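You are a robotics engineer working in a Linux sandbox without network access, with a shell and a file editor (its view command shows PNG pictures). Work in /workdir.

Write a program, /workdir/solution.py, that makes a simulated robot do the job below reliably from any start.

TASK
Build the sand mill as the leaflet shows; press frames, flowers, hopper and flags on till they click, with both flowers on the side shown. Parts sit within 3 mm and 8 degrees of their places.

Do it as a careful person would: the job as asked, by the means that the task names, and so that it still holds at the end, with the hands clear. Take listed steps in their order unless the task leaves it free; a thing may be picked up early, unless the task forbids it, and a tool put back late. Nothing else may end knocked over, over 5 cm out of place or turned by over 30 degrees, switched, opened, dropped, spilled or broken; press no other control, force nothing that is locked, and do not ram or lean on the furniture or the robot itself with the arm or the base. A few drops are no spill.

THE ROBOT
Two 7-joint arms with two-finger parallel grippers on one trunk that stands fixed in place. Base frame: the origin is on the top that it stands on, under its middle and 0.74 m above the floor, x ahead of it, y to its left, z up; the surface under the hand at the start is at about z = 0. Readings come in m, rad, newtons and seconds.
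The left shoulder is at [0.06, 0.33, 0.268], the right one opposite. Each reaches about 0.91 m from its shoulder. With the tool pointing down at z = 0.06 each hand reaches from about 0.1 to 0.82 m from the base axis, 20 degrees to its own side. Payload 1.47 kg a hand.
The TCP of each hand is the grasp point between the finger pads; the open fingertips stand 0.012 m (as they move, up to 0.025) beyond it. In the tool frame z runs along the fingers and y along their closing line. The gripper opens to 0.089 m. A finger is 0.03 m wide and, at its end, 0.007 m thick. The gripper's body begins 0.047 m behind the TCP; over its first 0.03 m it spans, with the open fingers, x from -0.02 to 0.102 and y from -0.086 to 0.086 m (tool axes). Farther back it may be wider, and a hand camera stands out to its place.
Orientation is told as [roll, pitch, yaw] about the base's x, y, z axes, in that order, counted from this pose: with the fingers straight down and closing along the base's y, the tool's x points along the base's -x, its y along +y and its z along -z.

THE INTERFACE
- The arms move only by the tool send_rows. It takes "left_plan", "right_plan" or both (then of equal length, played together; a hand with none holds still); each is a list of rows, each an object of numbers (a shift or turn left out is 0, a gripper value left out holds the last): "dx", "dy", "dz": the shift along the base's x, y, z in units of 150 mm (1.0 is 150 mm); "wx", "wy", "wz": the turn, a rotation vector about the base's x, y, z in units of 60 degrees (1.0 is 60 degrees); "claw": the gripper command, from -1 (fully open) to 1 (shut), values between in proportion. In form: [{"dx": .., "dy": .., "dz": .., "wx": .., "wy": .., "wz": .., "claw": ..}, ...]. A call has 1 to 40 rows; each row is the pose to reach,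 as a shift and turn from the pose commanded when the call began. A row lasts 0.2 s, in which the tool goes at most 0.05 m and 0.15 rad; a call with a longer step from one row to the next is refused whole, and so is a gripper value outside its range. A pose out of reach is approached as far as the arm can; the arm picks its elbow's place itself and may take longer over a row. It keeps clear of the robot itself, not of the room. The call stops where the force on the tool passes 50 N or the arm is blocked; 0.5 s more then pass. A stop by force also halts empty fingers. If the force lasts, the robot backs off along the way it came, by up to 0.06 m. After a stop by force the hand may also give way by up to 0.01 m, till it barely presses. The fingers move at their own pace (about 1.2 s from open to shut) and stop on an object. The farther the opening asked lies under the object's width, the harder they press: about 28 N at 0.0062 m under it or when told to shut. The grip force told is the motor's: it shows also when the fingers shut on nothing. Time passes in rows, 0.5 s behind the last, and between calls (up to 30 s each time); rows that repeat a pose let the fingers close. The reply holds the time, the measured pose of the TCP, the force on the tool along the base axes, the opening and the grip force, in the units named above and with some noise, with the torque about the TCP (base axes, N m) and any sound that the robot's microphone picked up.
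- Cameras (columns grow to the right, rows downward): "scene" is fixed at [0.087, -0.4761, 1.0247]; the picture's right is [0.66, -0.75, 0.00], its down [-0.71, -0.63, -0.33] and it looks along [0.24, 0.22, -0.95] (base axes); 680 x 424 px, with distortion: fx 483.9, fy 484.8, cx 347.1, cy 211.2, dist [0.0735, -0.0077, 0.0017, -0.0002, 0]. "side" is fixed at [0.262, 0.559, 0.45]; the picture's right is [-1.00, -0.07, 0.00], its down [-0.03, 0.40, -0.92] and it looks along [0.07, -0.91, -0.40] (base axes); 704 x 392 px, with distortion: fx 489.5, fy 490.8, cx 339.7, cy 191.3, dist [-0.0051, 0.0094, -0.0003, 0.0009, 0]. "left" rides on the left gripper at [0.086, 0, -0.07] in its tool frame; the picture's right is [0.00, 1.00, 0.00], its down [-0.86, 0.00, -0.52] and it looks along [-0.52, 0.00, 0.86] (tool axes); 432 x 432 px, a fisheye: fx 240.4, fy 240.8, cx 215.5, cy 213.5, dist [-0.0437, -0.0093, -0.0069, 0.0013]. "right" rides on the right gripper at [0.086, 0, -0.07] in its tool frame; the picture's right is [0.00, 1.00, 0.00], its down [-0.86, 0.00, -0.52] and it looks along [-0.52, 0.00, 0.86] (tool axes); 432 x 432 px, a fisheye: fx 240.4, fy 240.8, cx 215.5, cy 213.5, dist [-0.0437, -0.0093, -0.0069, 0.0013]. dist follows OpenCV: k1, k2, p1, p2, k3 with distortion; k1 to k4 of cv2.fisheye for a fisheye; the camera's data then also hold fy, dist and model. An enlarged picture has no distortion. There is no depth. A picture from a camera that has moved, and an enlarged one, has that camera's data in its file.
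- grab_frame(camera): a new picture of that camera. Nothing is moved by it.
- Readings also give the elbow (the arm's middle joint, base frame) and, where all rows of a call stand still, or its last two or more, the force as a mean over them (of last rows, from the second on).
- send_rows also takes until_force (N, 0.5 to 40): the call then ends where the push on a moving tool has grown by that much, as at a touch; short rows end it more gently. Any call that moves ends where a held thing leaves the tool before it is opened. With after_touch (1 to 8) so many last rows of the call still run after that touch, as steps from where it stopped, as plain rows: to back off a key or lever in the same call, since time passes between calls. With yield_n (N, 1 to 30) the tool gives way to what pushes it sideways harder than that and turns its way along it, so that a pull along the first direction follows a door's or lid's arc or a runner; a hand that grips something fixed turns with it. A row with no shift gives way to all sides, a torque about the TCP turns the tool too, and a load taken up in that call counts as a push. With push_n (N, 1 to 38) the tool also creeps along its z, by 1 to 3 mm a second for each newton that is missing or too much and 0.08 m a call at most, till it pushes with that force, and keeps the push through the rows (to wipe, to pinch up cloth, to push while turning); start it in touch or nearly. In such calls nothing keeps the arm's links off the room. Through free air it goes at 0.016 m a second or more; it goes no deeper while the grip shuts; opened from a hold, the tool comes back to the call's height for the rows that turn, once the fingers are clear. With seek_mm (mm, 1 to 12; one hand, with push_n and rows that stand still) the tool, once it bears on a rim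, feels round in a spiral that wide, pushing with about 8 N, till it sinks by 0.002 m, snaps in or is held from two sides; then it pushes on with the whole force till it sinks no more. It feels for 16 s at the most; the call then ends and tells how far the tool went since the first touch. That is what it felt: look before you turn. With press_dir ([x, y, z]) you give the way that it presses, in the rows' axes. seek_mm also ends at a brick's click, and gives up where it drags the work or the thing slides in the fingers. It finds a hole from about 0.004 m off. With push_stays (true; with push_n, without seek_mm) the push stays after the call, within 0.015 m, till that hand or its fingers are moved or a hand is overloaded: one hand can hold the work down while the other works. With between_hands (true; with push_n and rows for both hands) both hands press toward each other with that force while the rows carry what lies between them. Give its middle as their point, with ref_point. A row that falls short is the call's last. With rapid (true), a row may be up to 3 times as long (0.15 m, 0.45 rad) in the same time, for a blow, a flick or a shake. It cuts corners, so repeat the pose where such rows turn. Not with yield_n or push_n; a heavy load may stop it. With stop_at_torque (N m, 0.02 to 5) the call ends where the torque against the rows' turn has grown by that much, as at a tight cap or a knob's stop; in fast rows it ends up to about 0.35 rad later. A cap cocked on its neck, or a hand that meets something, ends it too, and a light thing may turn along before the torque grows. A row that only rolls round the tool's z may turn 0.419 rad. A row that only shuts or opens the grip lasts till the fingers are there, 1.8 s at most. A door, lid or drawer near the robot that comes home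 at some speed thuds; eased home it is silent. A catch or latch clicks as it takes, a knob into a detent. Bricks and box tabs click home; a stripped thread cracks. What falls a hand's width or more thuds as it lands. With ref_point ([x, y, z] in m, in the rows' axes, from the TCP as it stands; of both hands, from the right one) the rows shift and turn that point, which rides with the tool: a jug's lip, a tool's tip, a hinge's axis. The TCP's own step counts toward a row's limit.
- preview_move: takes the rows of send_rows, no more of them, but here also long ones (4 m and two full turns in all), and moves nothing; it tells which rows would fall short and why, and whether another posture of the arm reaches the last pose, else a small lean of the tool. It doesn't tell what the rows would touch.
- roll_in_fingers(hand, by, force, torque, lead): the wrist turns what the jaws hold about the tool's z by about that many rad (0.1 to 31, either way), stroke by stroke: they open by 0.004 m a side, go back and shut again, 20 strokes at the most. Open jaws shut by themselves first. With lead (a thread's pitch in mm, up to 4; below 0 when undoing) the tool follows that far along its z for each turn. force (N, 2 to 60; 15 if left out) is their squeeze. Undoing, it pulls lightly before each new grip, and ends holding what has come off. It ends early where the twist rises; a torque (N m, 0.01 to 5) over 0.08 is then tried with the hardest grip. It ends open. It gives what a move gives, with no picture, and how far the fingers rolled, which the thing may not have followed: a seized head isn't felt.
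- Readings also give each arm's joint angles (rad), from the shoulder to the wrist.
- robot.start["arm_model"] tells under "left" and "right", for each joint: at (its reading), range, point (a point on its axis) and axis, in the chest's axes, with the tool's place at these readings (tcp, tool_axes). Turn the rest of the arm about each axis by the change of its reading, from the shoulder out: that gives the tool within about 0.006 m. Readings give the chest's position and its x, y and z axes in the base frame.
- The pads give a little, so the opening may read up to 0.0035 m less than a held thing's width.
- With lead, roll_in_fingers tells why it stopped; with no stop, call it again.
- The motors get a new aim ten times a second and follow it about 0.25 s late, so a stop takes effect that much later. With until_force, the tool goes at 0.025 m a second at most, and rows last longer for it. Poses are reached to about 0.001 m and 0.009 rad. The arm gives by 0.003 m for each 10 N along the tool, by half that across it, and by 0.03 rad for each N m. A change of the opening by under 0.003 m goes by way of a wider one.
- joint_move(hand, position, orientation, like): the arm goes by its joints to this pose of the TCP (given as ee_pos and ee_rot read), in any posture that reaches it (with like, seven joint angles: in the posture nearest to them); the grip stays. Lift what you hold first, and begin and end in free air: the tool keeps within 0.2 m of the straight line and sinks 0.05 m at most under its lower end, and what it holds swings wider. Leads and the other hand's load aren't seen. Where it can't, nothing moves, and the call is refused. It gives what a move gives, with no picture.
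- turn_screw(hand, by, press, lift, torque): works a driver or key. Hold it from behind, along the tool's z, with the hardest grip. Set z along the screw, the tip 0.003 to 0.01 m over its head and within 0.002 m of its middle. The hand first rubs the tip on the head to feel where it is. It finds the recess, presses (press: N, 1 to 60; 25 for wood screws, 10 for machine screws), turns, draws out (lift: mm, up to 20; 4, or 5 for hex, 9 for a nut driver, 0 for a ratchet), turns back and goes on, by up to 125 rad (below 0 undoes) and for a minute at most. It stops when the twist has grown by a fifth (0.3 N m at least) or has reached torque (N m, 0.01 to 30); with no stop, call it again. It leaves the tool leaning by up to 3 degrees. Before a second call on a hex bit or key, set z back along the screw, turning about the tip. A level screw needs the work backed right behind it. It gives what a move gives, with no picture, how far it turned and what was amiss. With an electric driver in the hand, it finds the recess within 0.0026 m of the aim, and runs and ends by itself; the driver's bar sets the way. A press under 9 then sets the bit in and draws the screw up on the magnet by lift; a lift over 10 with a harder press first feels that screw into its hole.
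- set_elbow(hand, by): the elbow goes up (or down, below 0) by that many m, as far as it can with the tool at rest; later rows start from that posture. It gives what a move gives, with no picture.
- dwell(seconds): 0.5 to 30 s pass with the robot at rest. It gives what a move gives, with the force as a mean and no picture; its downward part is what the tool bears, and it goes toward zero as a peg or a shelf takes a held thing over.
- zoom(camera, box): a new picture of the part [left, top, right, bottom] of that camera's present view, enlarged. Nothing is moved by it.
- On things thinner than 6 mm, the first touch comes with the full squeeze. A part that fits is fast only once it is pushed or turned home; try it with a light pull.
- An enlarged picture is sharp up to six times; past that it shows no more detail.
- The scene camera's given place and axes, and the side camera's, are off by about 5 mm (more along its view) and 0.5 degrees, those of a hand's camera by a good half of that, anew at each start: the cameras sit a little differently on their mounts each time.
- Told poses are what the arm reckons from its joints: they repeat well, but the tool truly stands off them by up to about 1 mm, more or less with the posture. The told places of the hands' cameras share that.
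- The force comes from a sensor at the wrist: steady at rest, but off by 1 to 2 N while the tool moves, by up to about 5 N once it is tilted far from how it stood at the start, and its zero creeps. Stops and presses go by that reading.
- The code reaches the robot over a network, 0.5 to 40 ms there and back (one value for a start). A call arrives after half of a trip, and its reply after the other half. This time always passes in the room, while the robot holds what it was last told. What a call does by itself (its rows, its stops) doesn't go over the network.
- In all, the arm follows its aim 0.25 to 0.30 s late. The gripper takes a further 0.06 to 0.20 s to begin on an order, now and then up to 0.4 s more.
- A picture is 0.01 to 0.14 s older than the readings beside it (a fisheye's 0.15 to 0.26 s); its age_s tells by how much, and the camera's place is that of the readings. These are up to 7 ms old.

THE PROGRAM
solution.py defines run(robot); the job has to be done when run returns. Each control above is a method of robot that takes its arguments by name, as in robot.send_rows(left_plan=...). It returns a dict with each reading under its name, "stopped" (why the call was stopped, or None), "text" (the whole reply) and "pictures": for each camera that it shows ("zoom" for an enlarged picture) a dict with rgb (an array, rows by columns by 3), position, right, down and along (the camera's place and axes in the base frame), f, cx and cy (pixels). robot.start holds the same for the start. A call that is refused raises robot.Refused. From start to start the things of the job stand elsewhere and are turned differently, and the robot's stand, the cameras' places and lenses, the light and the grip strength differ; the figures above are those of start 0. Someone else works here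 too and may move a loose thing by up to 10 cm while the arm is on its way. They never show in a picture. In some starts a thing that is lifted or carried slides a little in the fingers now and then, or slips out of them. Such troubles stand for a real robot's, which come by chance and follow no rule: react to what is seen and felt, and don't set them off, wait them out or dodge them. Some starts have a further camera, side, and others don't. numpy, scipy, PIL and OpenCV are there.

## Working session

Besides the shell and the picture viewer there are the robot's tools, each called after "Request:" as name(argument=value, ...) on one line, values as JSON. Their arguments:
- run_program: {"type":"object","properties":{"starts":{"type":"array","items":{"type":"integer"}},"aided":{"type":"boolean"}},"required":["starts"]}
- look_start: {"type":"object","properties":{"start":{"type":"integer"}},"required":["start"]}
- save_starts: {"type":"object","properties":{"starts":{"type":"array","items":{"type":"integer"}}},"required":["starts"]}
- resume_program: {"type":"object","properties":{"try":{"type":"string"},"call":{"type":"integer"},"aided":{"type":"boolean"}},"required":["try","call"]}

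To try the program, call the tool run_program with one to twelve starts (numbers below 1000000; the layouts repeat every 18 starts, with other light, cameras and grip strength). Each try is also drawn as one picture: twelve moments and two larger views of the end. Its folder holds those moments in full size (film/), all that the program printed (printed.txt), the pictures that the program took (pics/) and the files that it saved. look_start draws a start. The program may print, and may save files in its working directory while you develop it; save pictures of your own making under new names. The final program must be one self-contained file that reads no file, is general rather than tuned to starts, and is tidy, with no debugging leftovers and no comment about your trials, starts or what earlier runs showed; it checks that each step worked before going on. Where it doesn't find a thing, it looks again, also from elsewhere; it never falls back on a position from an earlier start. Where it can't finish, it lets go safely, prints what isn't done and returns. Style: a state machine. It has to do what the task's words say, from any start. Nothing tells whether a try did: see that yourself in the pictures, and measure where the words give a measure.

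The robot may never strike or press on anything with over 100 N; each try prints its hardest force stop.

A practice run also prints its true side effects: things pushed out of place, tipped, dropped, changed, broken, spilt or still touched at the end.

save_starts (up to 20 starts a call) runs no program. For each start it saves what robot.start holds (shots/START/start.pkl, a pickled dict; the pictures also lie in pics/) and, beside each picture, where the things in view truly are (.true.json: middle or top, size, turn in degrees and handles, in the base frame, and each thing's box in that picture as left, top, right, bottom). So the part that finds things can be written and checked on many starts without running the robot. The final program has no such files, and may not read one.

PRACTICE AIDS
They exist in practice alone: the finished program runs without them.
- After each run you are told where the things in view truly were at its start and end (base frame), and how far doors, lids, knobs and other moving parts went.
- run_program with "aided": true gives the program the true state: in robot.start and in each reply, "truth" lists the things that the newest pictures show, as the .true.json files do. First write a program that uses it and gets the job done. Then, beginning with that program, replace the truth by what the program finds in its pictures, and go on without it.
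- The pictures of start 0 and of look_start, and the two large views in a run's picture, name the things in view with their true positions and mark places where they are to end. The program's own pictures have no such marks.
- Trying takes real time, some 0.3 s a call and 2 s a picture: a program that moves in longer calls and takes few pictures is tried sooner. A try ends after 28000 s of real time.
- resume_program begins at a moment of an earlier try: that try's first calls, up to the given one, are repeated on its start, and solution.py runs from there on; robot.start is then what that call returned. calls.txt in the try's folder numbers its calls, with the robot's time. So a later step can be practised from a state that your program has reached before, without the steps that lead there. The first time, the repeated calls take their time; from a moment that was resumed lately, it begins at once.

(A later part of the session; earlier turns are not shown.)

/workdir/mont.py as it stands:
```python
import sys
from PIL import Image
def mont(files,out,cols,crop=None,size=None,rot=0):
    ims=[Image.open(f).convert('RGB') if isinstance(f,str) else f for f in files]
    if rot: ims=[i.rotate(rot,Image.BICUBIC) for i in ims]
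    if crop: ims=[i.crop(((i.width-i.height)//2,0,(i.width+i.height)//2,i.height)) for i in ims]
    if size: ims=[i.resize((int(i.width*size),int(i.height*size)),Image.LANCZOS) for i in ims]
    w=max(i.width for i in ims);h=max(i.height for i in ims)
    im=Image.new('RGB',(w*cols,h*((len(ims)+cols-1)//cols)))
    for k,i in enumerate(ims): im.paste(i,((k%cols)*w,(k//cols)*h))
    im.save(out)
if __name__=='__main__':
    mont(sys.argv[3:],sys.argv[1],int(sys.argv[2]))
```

View /workdir/m0.png

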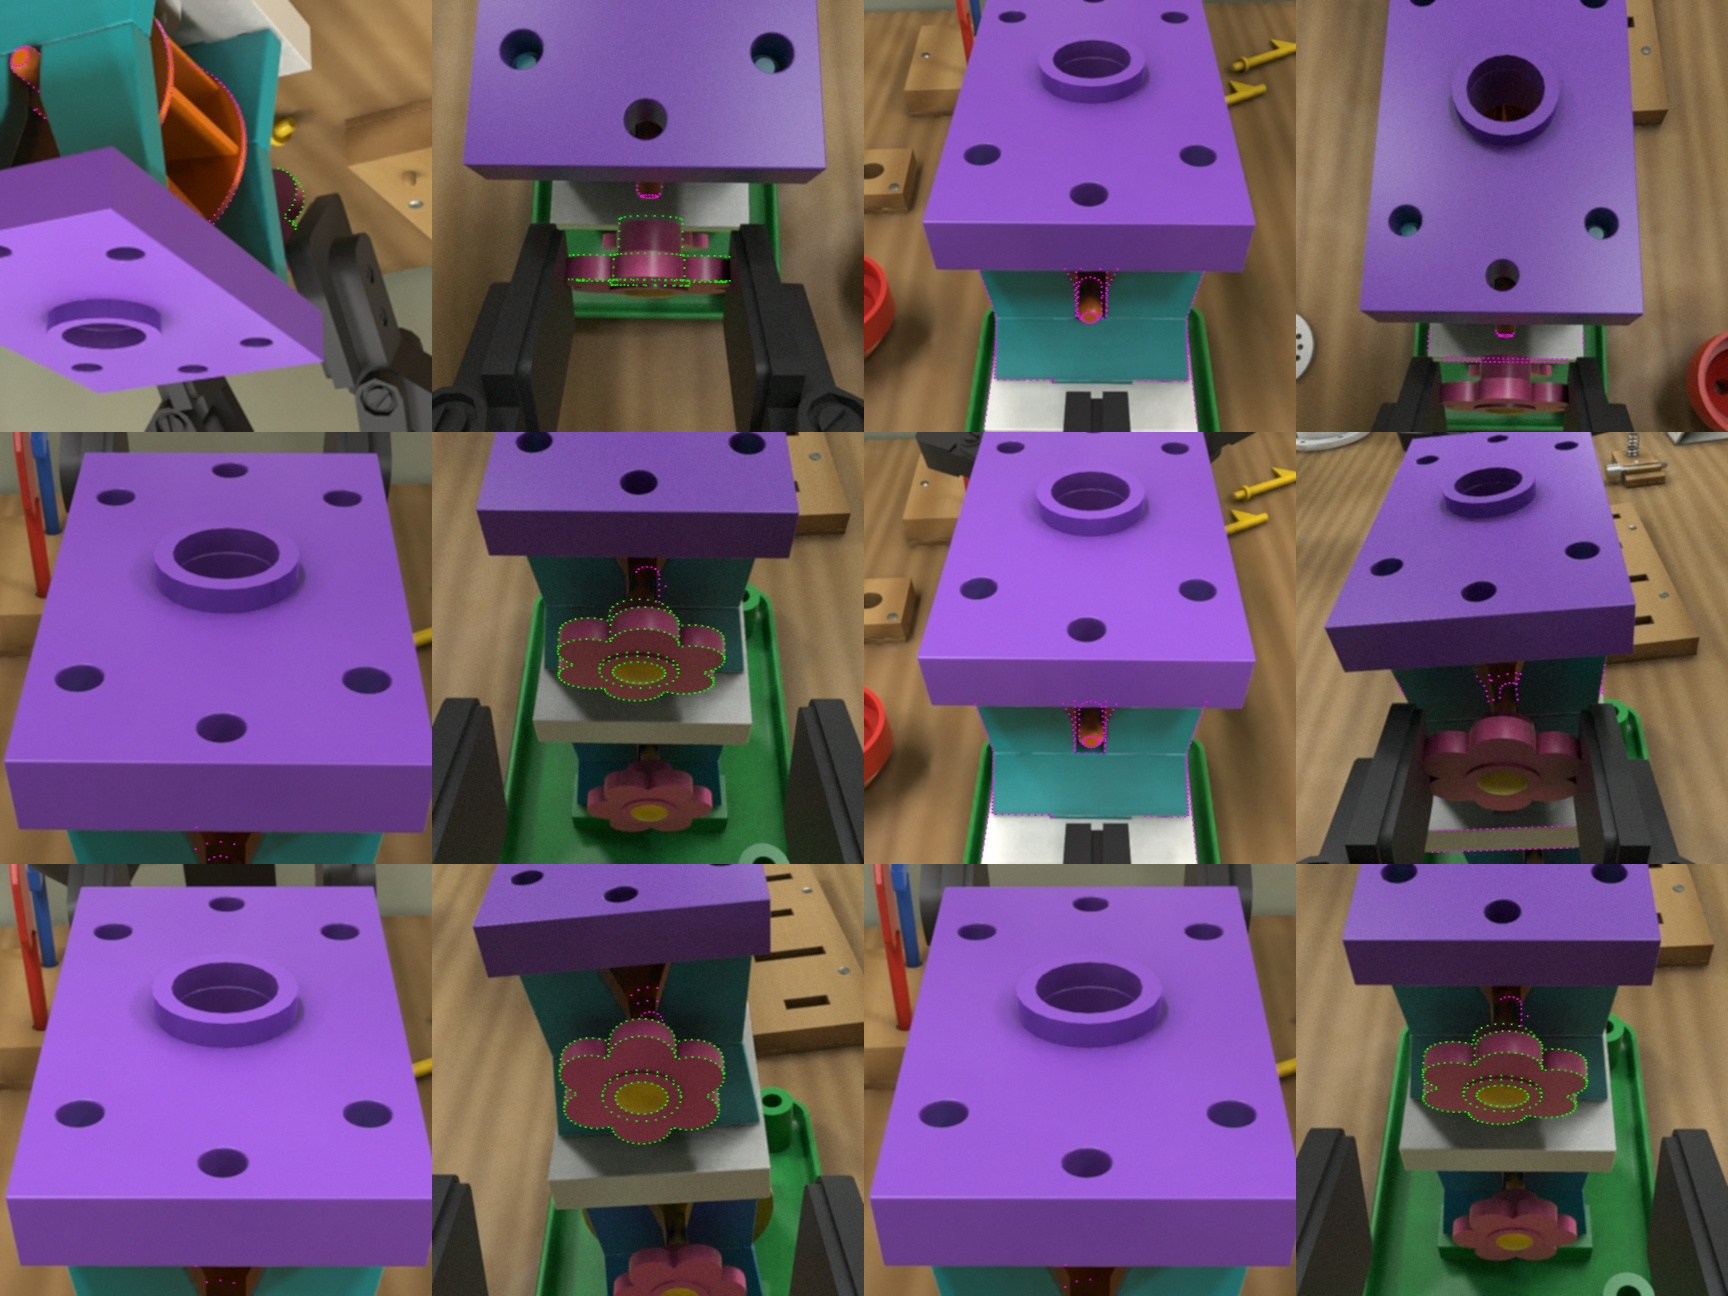

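```bash
cd /workdir; sed -n 492,528p runs/047_start125/out.txt | cut -c1-200; sed -n 573,625p runs/047_start125/out.txt | grep -v "^   #" | cut -c1-200; grep -c "" /dev/null; for r in runs/047_start*; do echo $r $(grep -A22 "INSERT" $r/out.txt | grep -E "fit[0-9]+ (rake|spade)" | wc -l); done >/dev/null
```

```text
  fit48 roof s 0.73 c 0.94 n 521 v2 (289.5 -51.5 169.6 | 0.0 0.0 92.5) moved [-0.9 0.3 -0.1 | -0.0 0.0 0.2]
  CHECK hopper 0.2 mm 0.1 deg (-0.1 -0.2 176.8 | 0.1 -0.1 -179.8)
== 491 PLAN clicks 5
== 491 PICK_UP clicks 5 rake right seat 12  (339.3 -428.9 4.0 | -0.0 0.1 89.2) lean 15 cost 1.9
   #492 t=721.0 cpu 3.3 send_rows  right (290.4 -52.0 287.0 | -0.2 -0.1 -117.8) F[-0.3, 0.5, -0.8] w13.3/0
   #493 t=723.1 cpu 0.3 joint_move  right (368.8 -361.8 196.2 | 3.6 -15.0 -98.6) F[-0.4, 0.4, -0.4] w13.3/0 q[0.09 -0.53 -0.02 2.64 -0.32 1.05 -1.19] dq 0.01
   #494 t=724.1 cpu 0.0 joint_move  right (339.2 -406.5 151.4 | 0.2 -15.1 -90.8) F[-0.2, 0.6, -0.8] w13.3/0 q[-0.09 -0.56 -0.01 2.80 -0.34 0.90 -1.44] dq 0.01
  fit49 rake s 0.63 c 0.80 n 434 v2 (340.0 -427.0 4.0 | -0.2 0.2 89.9) moved [0.8 1.8 -0.0 | -0.2 -0.2 0.7]
   #498 t=726.6 cpu 0.4 send_rows  right (339.2 -410.1 132.1 | 0.1 -15.2 -90.3) F[0.1, 0.2, -0.5] w13.3/0
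   #499 t=729.9 cpu 0.0 send_rows until_force=4 right (339.7 -419.8 93.5 | 0.1 -15.2 -90.3) F[-0.2, 0.5, -0.6] w13.3/0
   #500 t=731.4 cpu 0.0 send_rows  right (339.7 -419.8 93.5 | 0.1 -15.2 -90.3) F[-0.1, 0.4, -0.5] w6.1/21
   #501 t=733.2 cpu 0.0 send_rows  right (339.5 -419.9 118.5 | 0.1 -15.2 -90.3) F[-0.3, 0.3, -0.9] w6.1/20
   #502 t=734.9 cpu 0.0 send_rows  right (339.8 -420.5 224.0 | 0.1 -15.2 -90.3) F[-0.3, 0.2, -0.4] w6.1/21
== 502 INSERT clicks 5
   #503 t=739.7 cpu 0.3 joint_move  right (333.0 -118.9 163.0 | -0.1 -15.4 92.4) F[-0.1, 0.1, -0.5] w6.1/21 q[0.51 -0.43 0.04 2.70 0.36 0.78 1.83] dq 0.04
   #504 t=743.9 cpu 0.4 joint_move  left (293.8 150.3 161.4 | -0.1 -39.1 -90.0) F[-1.0, -0.4, 0.5] w0.0/17 q[0.25 -0.69 0.01 2.95 0.89 0.91 1.24] dq 0.01
   #505 t=745.6 cpu 0.0 send_rows  right (333.1 -119.1 132.5 | 0.0 -15.4 92.5) F[0.0, 0.2, -0.4] w6.1/21
  fit50 rake s 0.60 c 0.92 n 187 v2 (333.0 -110.7 42.6 | -0.3 0.5 -89.5) moved [0.2 1.2 -0.4 | 0.3 0.4 -2.1]
  fit50 base s 0.67 c 0.98 n 644 v2 (291.4 -51.7 -0.2 | 0.0 -0.0 -87.8) moved [1.0 0.1 -0.2 | -0.0 -0.0 -0.1]
  HOLD (15.7 -0.3 88.9 | -179.8 14.9 2.1)
   #509 t=750.1 cpu 2.3 send_rows  right (333.3 -119.9 121.3 | -0.4 -14.8 94.3) F[-0.2, 0.0, -0.5] w6.1/21
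  fit51 rake s 0.54 c 0.91 n 288 v2 (333.8 -110.6 30.8 | 0.2 0.4 -87.2) moved [-0.1 1.7 -1.0 | 0.5 0.1 0.6]
  fit51 base s 0.67 c 0.98 n 636 v2 (291.7 -52.0 -0.3 | 0.0 -0.0 -87.8) moved [0.3 -0.2 -0.2 | -0.0 -0.0 -0.0]
  HOLD (14.3 -0.3 90.2 | -179.9 14.4 1.5)
   #513 t=754.6 cpu 2.4 send_rows  right (333.5 -120.9 120.5 | -0.3 -14.3 93.7) F[-0.4, 0.5, -0.5] w6.1/21
   #514 t=756.4 cpu 0.0 send_rows until_force=3 right (333.4 -121.1 117.3 | -0.3 -14.3 93.8) F[-0.1, 0.3, 0.2] w6.1/21 stopped in row 7 (right hand): the force on the tool changed by as much as was as
   #515 t=757.7 cpu 0.0 send_rows  right (334.9 -121.1 120.9 | -0.4 -14.3 93.8) F[-0.3, 0.2, -0.7] w6.1/22
   #516 t=759.4 cpu 0.0 send_rows until_force=3 right (335.0 -121.2 117.6 | -0.3 -14.3 93.8) F[-0.3, 0.1, -0.3] w6.1/21 stopped in row 6 (right hand): the force on the tool changed by as much as was a
   #517 t=760.7 cpu 0.0 send_rows  right (332.6 -121.0 120.6 | -0.3 -14.3 93.8) F[-0.4, 0.1, -0.5] w6.1/21
   #518 t=762.2 cpu 0.0 send_rows until_force=3 right (333.1 -120.9 117.3 | -0.3 -14.3 93.8) F[-0.4, 0.3, -0.1] w6.1/21 stopped in row 5 (right hand): the force on the tool changed by as much as was a
   #519 t=763.6 cpu 0.0 send_rows  right (334.0 -119.9 120.8 | -0.4 -14.3 93.8) F[-0.3, 0.1, -0.3] w6.1/21
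   #520 t=765.1 cpu 0.0 send_rows until_force=3 right (334.4 -119.9 117.3 | -0.4 -14.3 93.8) F[-0.2, -0.1, 0.7] w6.1/21 stopped in row 5 (right hand): the force on the tool changed by as much as was a
   #521 t=766.7 cpu 0.0 send_rows  right (333.7 -121.9 120.6 | -0.3 -14.3 93.8) F[-0.2, 0.2, -0.5] w6.1/21
   #522 t=768.4 cpu 0.0 send_rows until_force=3 right (333.9 -122.1 117.6 | -0.3 -14.3 93.8) F[-0.2, 0.1, -0.1] w6.1/21 stopped in row 6 (right hand): the force on the tool changed by as much as was a
!! INSERT: the rake caught on its way in
== 522 RECOVER clicks 5
   #523 t=769.9 cpu 0.0 send_rows  right (333.8 -120.8 163.0 | -0.4 -14.2 93.8) F[-0.3, 0.1, -0.5] w6.1/21
== 562 RECOVER clicks 5
== 563 PUT_DOWN clicks 5
  fit56 rake s 0.66 c 0.66 n 517 v2 (140.4 -164.7 4.0 | -0.2 0.1 46.7) moved [-0.1 -0.7 -0.0 | -0.2 -0.1 -0.5]
== 573 PLAN clicks 5
== 573 PICK_UP clicks 5 rake left seat 12  (140.4 -164.7 3.9 | -0.2 0.1 46.7) lean 15 cost 4.3
  fit57 rake s 0.62 c 0.61 n 442 v2 (141.8 -163.3 4.0 | -0.0 0.2 46.9) moved [1.4 1.2 -0.0 | -0.2 0.1 0.2]
== 588 INSERT clicks 5
  fit58 rake s 0.55 c 0.88 n 179 v2 (331.9 -111.5 39.0 | -0.4 0.4 -87.1) moved [-0.7 1.4 -4.0 | 0.4 0.1 0.6]
  fit58 base s 0.60 c 0.94 n 735 v2 (290.7 -52.2 -0.4 | 0.0 -0.0 -87.4) moved [0.4 -0.4 -0.4 | -0.0 -0.0 0.2]
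  HOLD (16.7 0.5 92.2 | 179.7 14.6 -0.5)
  fit59 rake s 0.51 c 0.89 n 192 v2 (333.5 -112.6 31.5 | -0.1 -0.2 -86.2) moved [-0.4 -0.4 -0.6 | -0.0 0.2 0.9]
  fit59 base s 0.60 c 0.97 n 683 v2 (290.7 -52.3 -0.7 | 0.0 -0.0 -87.5) moved [-0.0 -0.1 -0.3 | -0.0 -0.0 -0.0]
  HOLD (17.3 0.9 92.7 | 179.3 14.6 -1.5)
== 612 INSPECT clicks 5
  fit60 rake s 0.69 c 0.81 n 416 v2 (333.2 -112.5 3.7 | 0.4 0.0 -88.4) moved [0.4 -0.3 -1.3 | 0.1 -0.4 -0.7]
0
```

```bash
cd /workdir; python3 mont.py m0.png 2 runs/047_start125/fit0{50,51,53,55,59,60}.jpg; sed -n 529,572p runs/047_start125/out.txt | grep -v "^   #" | cut -c1-200; for r in runs/04[47]_start*; do grep -A14 "PICK_UP.* rake" $r/out.txt | grep -oE "w[0-9.]+/[12][0-9]" | head -1; done | tr '\n' ' '; grep -n "RAKE\|SPADE" src/c_parts.py
```

```text
== 523 INSERT clicks 5
  fit52 rake s 0.59 c 0.91 n 185 v2 (332.7 -111.4 43.4 | -0.0 0.1 -88.6) moved [-0.0 0.4 -0.1 | 0.1 -0.0 -0.9]
  fit52 base s 0.65 c 0.97 n 660 v2 (291.6 -52.1 -0.2 | 0.0 -0.0 -87.7) moved [1.2 -0.2 -0.2 | -0.0 -0.0 -0.1]
  HOLD (13.9 -0.3 90.5 | -179.7 14.3 2.4)
  fit53 rake s 0.57 c 0.86 n 304 v2 (333.9 -110.4 31.6 | 0.0 0.6 -87.2) moved [0.0 1.7 -0.3 | 0.6 -0.1 0.6]
  fit53 base s 0.67 c 0.97 n 629 v2 (291.7 -51.5 -0.3 | 0.0 -0.0 -87.7) moved [0.2 0.5 -0.1 | -0.0 -0.0 -0.0]
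  HOLD (12.4 -0.4 91.1 | -179.8 13.7 1.8)
!! INSERT: the rake caught on its way in
== 542 RECOVER clicks 5
== 543 INSERT clicks 5
  fit54 rake s 0.59 c 0.89 n 204 v2 (333.1 -114.2 43.7 | -0.1 -1.3 -88.2) moved [0.1 -2.2 0.5 | -1.4 -0.1 -0.5]
  fit54 base s 0.66 c 0.97 n 649 v2 (291.8 -52.0 -0.2 | 0.0 -0.0 -87.7) moved [1.5 -0.1 -0.2 | -0.0 -0.0 -0.0]
  HOLD (14.4 -0.4 90.1 | -179.6 15.1 2.3)
  fit55 rake s 0.59 c 0.85 n 328 v2 (334.8 -111.2 31.2 | 0.6 1.0 -84.9) moved [0.3 1.4 -0.7 | 1.1 -0.4 2.9]
  fit55 base s 0.65 c 0.99 n 628 v2 (291.9 -51.8 -0.4 | 0.0 -0.0 -87.8) moved [0.0 0.2 -0.1 | -0.0 -0.0 -0.1]
  HOLD (13.2 -0.8 91.1 | -179.9 14.0 -0.7)
!! INSERT: the rake caught on its way in
w6.0/27 w6.0/28 w6.0/28 w5.9/27 w5.9/27 w0.0/21 w6.0/27 w5.9/27 w6.0/26 w6.0/28 w5.9/27 w6.0/27 w5.9/21 w6.1/23 w6.1/27 w6.1/27 w5.9/27 w6.0/27 w6.1/21 145:SPADE = Kind("spade", "red", spade_mesh(), 2, [EY, -EZ])
146:RAKE = Kind("rake", "blue", rake_mesh(), 2, [EY, -EZ])
150:KIT = [BASE, ROOF, FLOOR, BIG_WHEEL, SMALL_WHEEL, HOPPER, TALL_FRAME, SHORT_FRAME, SIEVE, FLOWER, SPADE, RAKE, FLAG]
152:HELD_AT = {TALL_FRAME: 16 * MM, SHORT_FRAME: 16 * MM, SPADE: 4 * MM, RAKE: 4 * MM, FLOWER: 22 * MM}
```

View /workdir/m0.png

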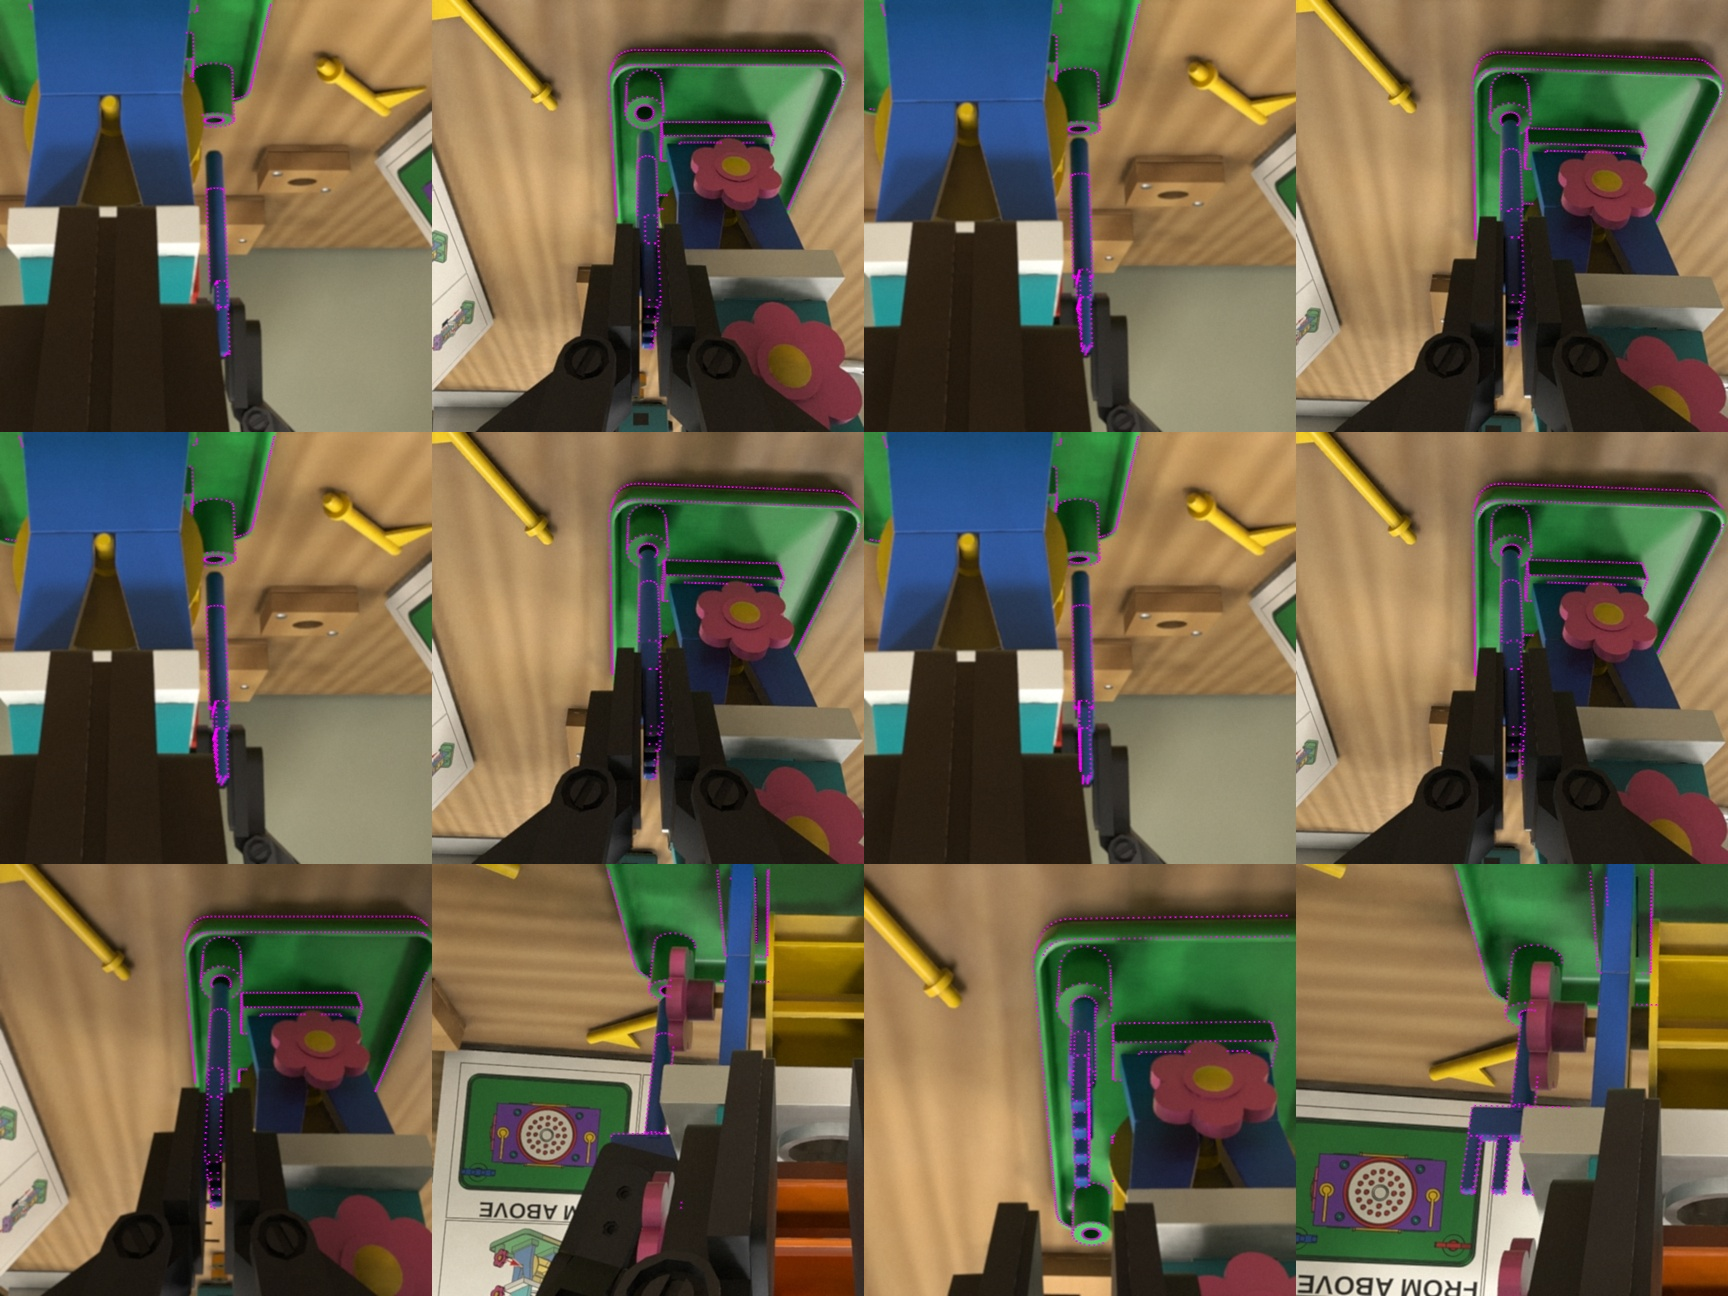

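```bash
cd /workdir; sed -n 1,178p src/c_parts.py | cut -c1-170; for r in runs/04[47]_start*; do grep -A14 "PICK_UP.* spade" $r/out.txt | grep -oE "w[0-9.]+/[12][0-9]" | head -1; done | tr '\n' ' '
```

```text
# ---------------------------------------------------------------------------
# The kit's parts, drawn in millimetres. Each part's origin is where it seats.
# ---------------------------------------------------------------------------

def in_metres(mesh):
    return Mesh(mesh.triangles * MM, mesh.edges * np.array([MM, MM, 1, 1])[:, None])


def base_mesh():
    wall = [(1.1, 0), (0, 10.5), (0.45, 11.55), (1.5, 12), (2.55, 11.55), (3, 10.5), (3.3, 5.5), (3.9, 4.4), (5, 4)]
    tray = loft([(oblong(80 - d, 57.5 - d, 12 - d), z) for d, z in wall])
    slot = prism(oblong(9, 30), 4, 16) + hole(oblong(4.45, 20.45), 16)
    socket = prism(circle(9), 4, 28) + hole(circle(4.3), 28)
    return tray + slot.copies((-30, 30)) + socket.copies((-62, 62), (40,))


def frame_mesh(tenon, notch, top):
    outline = mirrored([(tenon, -10), (tenon, 0), (27.8, 0), (23.8, notch), (27.8, top),
                        (12, top), (3.8, notch + 11.5), (3.8, notch)])
    peg = lathe((2.95, top), (2.95, top + 5.6), (1.8, top + 7.2), n=12)
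    return slab(outline, 3.85) + peg.copies((-21, 21))


def wheel_mesh(r):
    discs = prism(circle(r, 32), -19, -17) + prism(circle(r, 32), 17, 19)
    paddles = prism(circle(r - 2, 8), -17, 17).edgeless()
    short_end = lathe((2, -36), (3, -34.5), (3, -25), (6.5, -25), (6.5, -19), n=16)
    long_end = lathe((6.5, 19), (6.5, 25), (3, 25), (3, 45.5), (2, 47), n=16)
    return discs + paddles + short_end + long_end


def plate_mesh(collar, bore, opening, opening_x):
    mesh = prism(oblong(50, 29), 0, 12) + prism(circle(collar), 12, 16)
    for z, collar_z, facing in ((12, 16, 1), (0, 0, -1)):
        mesh += hole(circle(bore), collar_z, facing) + hole(opening, z, facing).copies((-opening_x, opening_x))
        mesh += hole(circle(3.65, 12), z, facing).copies((-30, 30), (-21, 21))
    return mesh


def flower_mesh():
    petal = np.linspace(-90 * DEG, 90 * DEG, 9)[:-1]
    outline = np.array([[12.75 * math.cos(b) + 7.3 * math.cos(a + b), 12.75 * math.sin(b) + 7.3 * math.sin(a + b)]
                        for b in np.arange(6) * 60 * DEG for a in petal])
    return prism(circle(7.4), 0, 9) + prism(outline, 9, 14) + prism(circle(9), 14, 15) + hole(circle(6), 15)


def hopper_mesh():
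    return lathe((6.8, 0), (7.8, 1.5), (7.8, 9), (13.4, 9), (29.1, 31.2), (29.1, 47), (26.6, 47),
                 (26.6, 35.2), (20.5, 35.2), (4.5, 9), n=32)


def sieve_mesh():
    return prism(circle(25, 32), 0, 3.5) + lathe((6.5, 3.5), (6.5, 26), (5.1, 28), n=16)


POLE = lathe((2, -9), (3, -7.5), (3, 0), (5.6, 0), (5.6, 3), (3.4, 3), (3.4, 72), n=16)
PENNANT = slab([(2, 48.5), (25, 58.5), (2, 68.5)], 1).at(turn(EZ * 90 * DEG))


def handle_mesh(length):
    """A tool's handle. Its foot is hidden whenever it stands."""
    return lathe((2.8, 0), (3.8, 1.5), (3.8, 18), n=16).edgeless() + lathe((3.8, 18), (3.8, length), n=16)


def spade_mesh():
    return handle_mesh(58.8) + slab(mirrored([(7.8, 58.8), (14.5, 64), (14.5, 87.5), (6, 98)]), 1.9)


def rake_mesh():
    head = prism(oblong(15.9, 1.9), 59.7, 70.2) + prism(oblong(1.8, 1.9), 70.2, 88).copies(np.linspace(-14, 14, 4))
    return handle_mesh(59.7) + head


def stand_mesh():
    """The holder of the tools, with its pegs for the flowers and the block beside it."""
    pegs = prism(circle(3, 8), 22, 30).copies((-120,), (-33, 33))
    return prism(oblong(95, 52) - (45, 0), 0, 22) + pegs + prism(oblong(28, 28) + (60, 139), 0, 14)


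def overturned(z):
    """A half turn about the x direction at that height."""
    return turn(EX * math.pi, EZ * z * MM)


def spread(points, size):
    """Indices of the points thinned to one for each cube of that size."""
    return np.unique(np.round(points / size).astype(int), axis=0, return_index=True)[1]


class Kind:
    """One kind of part: its colour and shape, how many turns about z leave it alike (0: any)
    and which of its directions may point down when it lies or stands still.
    Its double is a half turn after which it looks nearly the same."""

    def __init__(self, name, colour, mesh, folds, rests, count=1, double=None):
        self.name, self.colour, self.folds, self.count = name, colour, folds, count
        self.lookalikes = [np.eye(4)] + ([] if double is None else [double])
        self.mesh = in_metres(mesh)
        edges = self.mesh.edges
        pieces = np.maximum(1, np.round(np.linalg.norm(edges[:, 1] - edges[:, 0], axis=1) / (1.8 * MM))).astype(int)
        share = np.concatenate([(np.arange(n) + 0.5) / n for n in pieces])[:, None]
        edges = np.repeat(edges, pieces, 0)
        self.edge_points = edges[:, 0] * (1 - share) + edges[:, 1] * share
        self.edge_ways = np.concatenate([unit(edges[:, 1:2] - edges[:, :1]), edges[:, 2:]], 1)
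        skin = []
        for corners in self.mesh.triangles:
            n = math.ceil(np.linalg.norm(corners - np.roll(corners, 1, 0), axis=1).max() / (2 * MM))
            i, j = np.triu_indices(n + 1)
            skin.append(np.c_[i, j - i, n - j] / n @ corners)
        skin = np.concatenate([self.mesh.triangles.reshape(-1, 3)] + skin)
        self.skin = skin[spread(skin, 3 * MM)]
        self.middle = (skin.min(0) + skin.max(0)) / 2
        self.radius = float(np.linalg.norm(skin - self.middle, axis=1).max())
        hull = ConvexHull(self.mesh.triangles.reshape(-1, 3))
        self.corners = hull.points[hull.vertices]
        self.twins = np.array([turn(EZ * a) for a in np.linspace(0, 2 * math.pi, folds or 24, endpoint=False)])
        self.rests = [turn(swing(unit(down), -EZ)) for down in rests]

    def nearest_twin(self, T, like):
        """Of the poses that look the same as T, the one turned most like another."""
        between = T[:3, :3].T @ like[:3, :3]
        angle = math.atan2(between[1, 0] - between[0, 1], between[0, 0] + between[1, 1])
        if self.folds:
            angle = round(angle * self.folds / (2 * math.pi)) * 2 * math.pi / self.folds
        return T @ turn(EZ * angle)

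    def miss(self, T, goal):
        """By how far and by what angle a pose is off the goal."""
        by, vector = gap(T, self.nearest_twin(goal, T))
        return norm(by), norm(vector)


BASE = Kind("base", "green", base_mesh(), 1, [-EZ], double=turn(EZ * math.pi))
TALL_FRAME = Kind("blue frame", "blue", frame_mesh(19.8, 36.6, 79.8), 2, [EY, -EZ], count=2)
SHORT_FRAME = Kind("teal frame", "teal", frame_mesh(10.8, 27.8, 61.8), 2, [EY, -EZ], count=2)
BIG_WHEEL = Kind("yellow wheel", "yellow", wheel_mesh(32), 0, [EY, (0, 1, -1.8), (0, 1, 1.1)], double=overturned(0))
SMALL_WHEEL = Kind("orange wheel", "orange", wheel_mesh(24), 0, [EY, (0, 1, -1.3), (0, 1, 0.8)], double=overturned(0))
FLOOR = Kind("floor", "white", plate_mesh(16, 13, oblong(4.5, 11.5), 30), 2, [-EZ, EZ, EY], double=overturned(6))
ROOF = Kind("roof", "purple", plate_mesh(12, 8.6, circle(3.5, 12), 42), 2, [-EZ, EZ, EY], double=overturned(6))
FLOWER = Kind("flower", "pink", flower_mesh(), 6, [-EZ, EZ, (0, 1, -1.3)], count=2, double=overturned(11.5))
HOPPER = Kind("hopper", "red", hopper_mesh(), 0, [-EZ, EZ, (0, 1, -0.72)])
SIEVE = Kind("sieve", "white", sieve_mesh(), 0, [-EZ, (0, 1, 0.82)])
FLAG = Kind("flag", "yellow", POLE + PENNANT, 1, [(1, 0.12, 0.03), (-1, 0.12, 0.03), (0.6, -1, 0.03), (-0.6, -1, 0.03)],
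            count=2)
SPADE = Kind("spade", "red", spade_mesh(), 2, [EY, -EZ])
RAKE = Kind("rake", "blue", rake_mesh(), 2, [EY, -EZ])
RACK = Kind("rack", "wood", prism(oblong(36, 98), 0, 16), 2, [-EZ])
STAND = Kind("stand", "wood", stand_mesh(), 1, [-EZ])
LEAFLET = Kind("leaflet", "white", prism(oblong(1, 210), 9, 307).at(turn(EY * 30 * DEG)), 1, [-EZ])
KIT = [BASE, ROOF, FLOOR, BIG_WHEEL, SMALL_WHEEL, HOPPER, TALL_FRAME, SHORT_FRAME, SIEVE, FLOWER, SPADE, RAKE, FLAG]
# Parts that stand upright in or on a holder, and how high their origin is there.
HELD_AT = {TALL_FRAME: 16 * MM, SHORT_FRAME: 16 * MM, SPADE: 4 * MM, RAKE: 4 * MM, FLOWER: 22 * MM}


@dataclass(eq=False)
class Part:
    kind: Kind
    pose: np.ndarray
    setbacks: tuple = ()   # the errands for it that went wrong
    asides: int = 0        # how often it has been set aside

    @property
    def piece(self):
        return self.kind, self.pose

    @property
    def skin(self):
        return apply(self.pose, self.kind.skin)

    @property
    def middle(self):
        return apply(self.pose, self.kind.middle)

    @property
    def in_holder(self):
        return self.pose[2, 2] > 0.85 and abs(self.pose[2, 3] - HELD_AT.get(self.kind, math.inf)) < 0.42 * self.kind.radius


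w4.0/26 w4.0/26 w3.9/25 w4.0/26 w4.0/25 w4.0/25 w4.1/26 w4.1/25 w4.0/26 w3.9/26 w4.0/25 w4.0/20 w4.0/22 w4.0/25 w4.0/26 w3.9/26 w4.0/25 w4.1/20 
```

```bash
cd /workdir; sed -n 594,650p runs/047_start114/out.txt | cut -c1-170; echo; sed -n 541,600p runs/047_start124/out.txt | grep -v "joint_move" | cut -c1-170
```

```text
  CHECK spade 1.5 mm 1.5 deg (-61.7 40.1 3.6 | -0.1 0.1 178.5)
== 594 PLAN clicks 5
== 594 PICK_UP clicks 5 flag left seat 14 HO (190.6 -528.7 5.7 | -95.6 -72.8 -8.4) lean 41 cost 3.2
   #595 t=917.1 cpu 5.2 send_rows  left (142.4 2.8 159.6 | 0.3 -38.8 -30.2) F[1.4, -1.1, 0.5] w20.8/0
   #596 t=920.4 cpu 1.8 joint_move  left (209.6 -150.1 347.6 | -26.0 -65.1 -11.9) F[2.3, -1.6, 1.6] w20.8/0 q[1.42 -0.35 0.04 2.43 -1.54 0.68 -1.04] dq 0.06
   #597 t=922.9 cpu 0.0 joint_move  left (211.4 -178.4 102.5 | -16.3 4.5 35.1) F[0.7, 0.2, -0.8] w20.8/0 q[1.42 0.23 -0.14 2.26 0.02 0.36 -1.24] dq 0.01
   #598 t=924.8 cpu 0.0 joint_move  left (211.0 -448.8 94.2 | 0.2 41.6 76.3) F[0.7, 0.0, -1.0] w20.8/0 q[1.35 0.96 0.01 1.23 0.83 0.41 -1.14] dq 0.05
   #599 t=925.6 cpu 0.0 joint_move  left (211.1 -448.7 74.2 | 0.1 41.7 76.2) F[0.8, 0.6, -1.4] w20.8/0 q[1.33 1.00 0.04 1.22 0.84 0.38 -1.17] dq 0.06
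  fit61 flag s 0.81 c 0.98 n 147 v2 (191.1 -529.9 6.3 | -104.8 -82.0 1.0) moved [0.5 -1.2 0.6 | -2.6 -9.1 0.4]
   #603 t=928.6 cpu 0.7 send_rows  left (207.9 -462.4 59.4 | 0.1 41.7 76.2) F[0.5, 0.6, -1.2] w20.8/0
   #604 t=932.0 cpu 0.0 send_rows until_force=4 left (201.4 -488.2 29.4 | 0.2 42.1 76.2) F[0.8, 0.4, -1.4] w20.8/0
   #605 t=933.3 cpu 0.0 send_rows  left (201.4 -488.2 29.2 | 0.2 42.1 76.2) F[0.5, 0.7, -1.0] w6.3/24
   #606 t=935.1 cpu 0.0 send_rows  left (201.6 -488.1 54.4 | 0.2 42.1 76.3) F[0.8, 0.3, -1.3] w6.3/23
   #607 t=937.0 cpu 0.0 send_rows  left (201.1 -488.8 107.7 | 0.2 42.1 76.3) F[1.0, 0.5, -1.1] w6.3/23
== 607 HAND_OVER clicks 5
!! HAND_OVER: the hands cannot meet with the flag
== 607 RECOVER clicks 5
== 607 HAND_OVER clicks 5
!! HAND_OVER: the hands cannot meet with the flag
== 607 RECOVER clicks 5
== 607 HAND_OVER clicks 5
!! HAND_OVER: the hands cannot meet with the flag
== 607 RECOVER clicks 5
== 607 PUT_DOWN clicks 5
   #608 t=944.2 cpu 3.7 joint_move  left (152.4 -97.3 76.5 | -0.8 41.6 75.7) F[0.8, 0.2, -0.9] w6.3/24 q[1.31 0.06 0.02 2.57 2.03 0.34 -2.42] dq 0.02
   #609 t=949.6 cpu 0.0 send_rows until_force=3 left (152.7 -97.3 30.0 | -0.8 41.6 75.7) F[0.6, 0.3, -0.8] w6.3/23
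   #610 t=950.9 cpu 0.0 send_rows  left (152.7 -97.3 30.0 | -0.8 41.6 75.7) F[0.7, 0.3, -0.7] w20.8/0
   #611 t=952.1 cpu 0.0 send_rows  left (154.1 -91.3 37.5 | -0.8 41.6 75.7) F[0.6, 0.3, -1.3] w20.8/0
   #612 t=953.7 cpu 0.0 send_rows  left (161.7 -58.6 74.6 | -0.8 41.5 75.7) F[0.7, 0.2, -0.4] w20.8/0
  fit62 flag s 0.85 c 0.98 n 302 v2 (142.3 -138.7 5.9 | -103.7 -82.0 -1.0) moved [-0.6 0.2 0.2 | 0.1 0.9 -1.0]
== 615 PLAN clicks 5
== 615 PICK_UP clicks 5 flag left seat 14 HO (142.3 -138.7 5.9 | -103.7 -82.0 -1.0) lean 1 cost 2.5
   #616 t=960.3 cpu 4.6 send_rows  left (161.7 -59.0 74.7 | -0.8 41.6 75.7) F[0.9, 0.8, -0.9] w20.8/0
   #617 t=963.5 cpu 0.2 joint_move  left (149.2 -111.5 86.5 | 0.1 1.9 75.5) F[0.4, 0.5, -1.3] w20.8/0 q[1.42 0.14 -0.05 2.33 0.04 0.64 -0.49] dq 0.05
  fit63 flag s 0.84 c 0.98 n 321 v2 (142.4 -138.4 5.8 | -103.8 -82.6 -1.0) moved [0.2 0.3 0.1 | 0.0 0.4 -0.1]
   #621 t=966.2 cpu 0.6 send_rows  left (149.0 -111.8 66.3 | 0.2 1.9 75.4) F[0.3, 0.8, -1.4] w20.8/0
   #622 t=969.5 cpu 0.0 send_rows until_force=4 left (149.3 -112.6 26.7 | 0.1 2.0 75.5) F[0.5, 0.6, -0.7] w20.8/0
   #623 t=971.1 cpu 0.0 send_rows  left (149.0 -113.4 26.6 | 0.1 2.0 75.5) F[0.3, 0.5, -0.9] w6.3/24
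   #624 t=972.7 cpu 0.0 send_rows  left (148.8 -112.8 51.4 | 0.2 2.0 75.5) F[0.3, 0.4, -1.0] w6.3/24
   #625 t=973.6 cpu 0.0 send_rows  left (149.3 -113.5 71.8 | 0.1 2.0 75.5) F[0.4, 0.2, -0.6] w6.3/24
== 625 HAND_OVER clicks 5
   #626 t=975.4 cpu 0.6 send_rows  right (359.1 -17.8 162.4 | 0.4 -25.3 -92.0) F[0.4, 0.8, -0.3] w18.9/0
   #627 t=978.5 cpu 1.3 joint_move  left (134.4 -121.6 338.2 | -14.2 42.8 98.9) F[1.7, -0.8, 0.2] w6.3/24 q[1.14 -0.56 0.31 2.54 -0.29 0.43 0.37] dq 0.02
   #628 t=979.7 cpu 0.0 joint_move  left (103.9 -79.9 438.3 | -8.9 66.4 112.4) F[2.2, -1.3, 1.2] w6.3/24 q[1.09 -0.93 0.41 2.65 -0.49 0.34 0.83] dq 0.02
   #629 t=982.3 cpu 0.0 joint_move  left (65.8 -28.6 500.7 | 71.1 83.7 -164.0) F[2.3, -1.8, 1.6] w6.3/23 q[2.33 -0.99 -0.09 2.65 -1.63 1.32 1.77] dq 1.33
   REFUSED joint_move joint_move was refused: it found no way there; nothing moved
   #630 t=983.8 cpu 0.0 joint_move  left (209.9 -7.8 421.2 | -1.5 60.5 138.5) F[2.7, -1.5, 1.0] w6.3/24 q[1.75 -0.98 -0.17 2.62 -1.15 1.02 1.30] dq 0.08
   REFUSED joint_move joint_move was refused: it found no way there; nothing moved
   REFUSED joint_move joint_move was refused: it found no way there; nothing moved
   #631 t=984.7 cpu 0.0 joint_move  left (238.7 5.9 411.2 | 1.2 55.3 142.9) F[2.6, -1.7, 1.4] w6.3/23 q[1.66 -0.98 -0.21 2.61 -1.04 0.97 1.20] dq 0.06
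   REFUSED joint_move joint_move was refused: it found no way there; nothing moved
   #632 t=985.5 cpu 0.0 send_rows  left (245.4 9.9 411.1 | 2.3 54.4 144.3) F[2.4, -1.3, 1.0] w6.3/24 left hand out of reach, approached as far as the arm can: row 1 (row 
!! HAND_OVER: the left hand was stopped: out of reach
== 632 RECOVER clicks 5
== 632 HAND_OVER clicks 5
   #633 t=987.1 cpu 0.7 send_rows  right (359.1 -17.8 162.4 | 0.4 -25.3 -92.0) F[0.2, 0.6, -0.1] w18.9/0
   #634 t=990.0 cpu 0.4 joint_move  right (448.0 -242.7 457.6 | -10.1 12.0 146.4) F[0.3, 0.7, -0.6] w18.9/0 q[0.30 -0.42 -0.04 1.87 -0.05 1.42 0.83] dq 0.02

  fit58 base s 0.62 c 0.91 n 813 v2 (317.2 -61.9 -0.0 | 0.0 -0.0 -89.7) moved [-2.0 0.7 -0.0 | -0.0 -0.0 -0.1]
  CHECK spade 1.1 mm 0.3 deg (-61.9 40.1 3.9 | 0.0 0.3 -180.0)
== 545 PLAN clicks 4
== 545 PICK_UP clicks 4 flag left seat 14 HO (271.4 -247.6 6.6 | 91.9 12.3 168.9) lean 18 cost 0.9
   #546 t=804.9 cpu 4.3 send_rows  left (165.8 41.5 200.9 | 0.1 -27.2 -30.0) F[0.1, 0.5, 0.4] w20.8/0
  fit59 flag s 0.81 c 0.89 n 282 v2 (270.8 -250.0 4.7 | 91.9 12.2 168.9) moved [-0.5 -2.4 -1.9 | 0.1 0.1 -0.0]
!! PICK_UP: seen from close by, the flag needs another grasp
== 553 RECOVER clicks 4
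   #554 t=815.5 cpu 0.9 send_rows  left (270.1 -254.8 85.0 | -0.0 -18.3 78.6) F[-0.1, 0.5, 0.2] w20.8/0
== 554 PLAN clicks 4
== 554 PICK_UP clicks 4 flag left seat 14 HO (335.9 -316.7 5.7 | 91.7 11.1 113.2) lean 1 cost 0.9
   #555 t=819.9 cpu 3.5 send_rows  left (270.1 -254.7 84.9 | -0.0 -18.3 78.6) F[-0.3, 0.5, 0.5] w20.8/0
  fit60 flag s 0.83 c 0.87 n 254 v2 (327.7 -305.3 7.2 | -136.5 85.7 -120.9) moved [-8.2 11.4 1.5 | -77.7 -25.7 -2.6]
!! PICK_UP: seen from close by, the flag needs another grasp
== 562 RECOVER clicks 4
   #563 t=829.6 cpu 1.2 send_rows  left (362.3 -305.4 86.1 | 0.2 1.5 22.8) F[-0.3, 0.6, 1.1] w20.8/0
== 563 PLAN clicks 4
== 563 PICK_UP clicks 4 flag left seat 14 HO (327.7 -305.3 7.2 | -136.5 85.7 -120.9) lean 16 cost 1.1
   #564 t=833.4 cpu 2.8 send_rows  left (362.3 -305.3 86.1 | 0.2 1.5 22.8) F[-0.5, 0.7, 0.8] w20.8/0
  fit61 flag s 0.72 c 0.90 n 264 v2 (330.8 -304.1 6.2 | 99.4 75.0 114.5) moved [3.1 1.2 -1.0 | 17.3 4.0 -1.0]
   #569 t=840.7 cpu 0.7 send_rows  left (337.2 -302.7 65.8 | -0.1 17.6 -164.6) F[-0.2, 0.5, 0.3] w20.8/0
   #570 t=844.2 cpu 0.0 send_rows until_force=4 left (348.9 -299.5 28.4 | -0.1 17.5 -164.6) F[-0.7, 1.1, 2.0] w20.8/0
   #571 t=846.0 cpu 0.0 send_rows  left (348.5 -299.6 28.1 | 0.0 17.5 -164.6) F[-0.8, 0.7, 2.8] w6.5/27
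   #572 t=847.5 cpu 0.0 send_rows  left (348.4 -299.4 52.9 | 0.0 17.5 -164.6) F[-0.2, 0.3, 0.1] w6.5/28
   #573 t=848.7 cpu 0.0 send_rows  left (347.9 -299.5 94.3 | -0.1 17.5 -164.6) F[-0.5, 0.7, -0.1] w6.5/27
== 573 HAND_OVER clicks 4
   #574 t=851.3 cpu 0.6 send_rows  right (123.3 -341.0 414.2 | 0.2 -18.9 54.9) F[-0.1, 0.2, 0.0] w18.7/0
   #579 t=864.0 cpu 0.0 send_rows  right (356.7 110.6 384.4 | -29.8 -3.4 -155.0) F[-0.1, 0.0, 0.0] w18.7/0
  fit62 flag s 0.67 c 0.91 n 184 v2 (319.6 162.5 280.8 | -14.8 26.3 -90.0) moved [-0.3 2.5 0.9 | -5.2 8.7 -17.8]
!! HAND_OVER: the flag has turned in the fingers
== 582 RECOVER clicks 4
   #583 t=867.0 cpu 0.4 send_rows  right (368.4 91.6 422.9 | -29.8 -3.4 -155.1) F[-0.1, -0.3, -0.2] w18.7/0
== 583 HAND_OVER clicks 4
   #584 t=868.8 cpu 0.8 send_rows  right (368.1 91.9 423.0 | -29.8 -3.4 -155.0) F[0.0, 0.0, -0.2] w18.7/0
   #589 t=879.9 cpu 0.0 send_rows  right (416.2 44.5 204.5 | -87.8 -3.6 -165.6) F[0.1, 0.3, -0.4] w18.7/0
  fit63 flag s 0.73 c 0.85 n 206 v2 (380.3 162.3 199.6 | -54.1 85.6 -130.4) moved [0.9 2.2 -0.4 | -0.4 0.4 -0.6]
   #593 t=882.2 cpu 0.5 send_rows  right (414.2 51.0 204.7 | -87.8 -3.6 -166.2) F[0.0, 0.1, -0.2] w18.7/0
   #594 t=885.5 cpu 0.0 send_rows until_force=4 right (404.3 89.8 203.1 | -87.8 -3.6 -166.1) F[0.2, 0.2, -0.2] w18.7/0
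   #595 t=887.1 cpu 0.0 send_rows  right (404.3 89.8 202.6 | -87.1 -3.9 -166.2) F[0.4, 0.3, -0.3] w6.5/27
   #596 t=888.5 cpu 0.0 send_rows  left (383.1 143.1 220.6 | -2.3 22.1 103.7) F[0.0, 0.1, 1.0] w20.8/0
   #597 t=889.6 cpu 0.0 send_rows  left (382.0 147.2 229.9 | -2.4 22.1 103.7) F[-0.1, 0.2, 1.3] w20.8/0
   #598 t=891.8 cpu 0.0 send_rows  left (371.7 175.0 304.2 | -2.4 22.1 103.7) F[-0.3, 0.2, 1.2] w20.8/0
== 598 INSERT clicks 4
```

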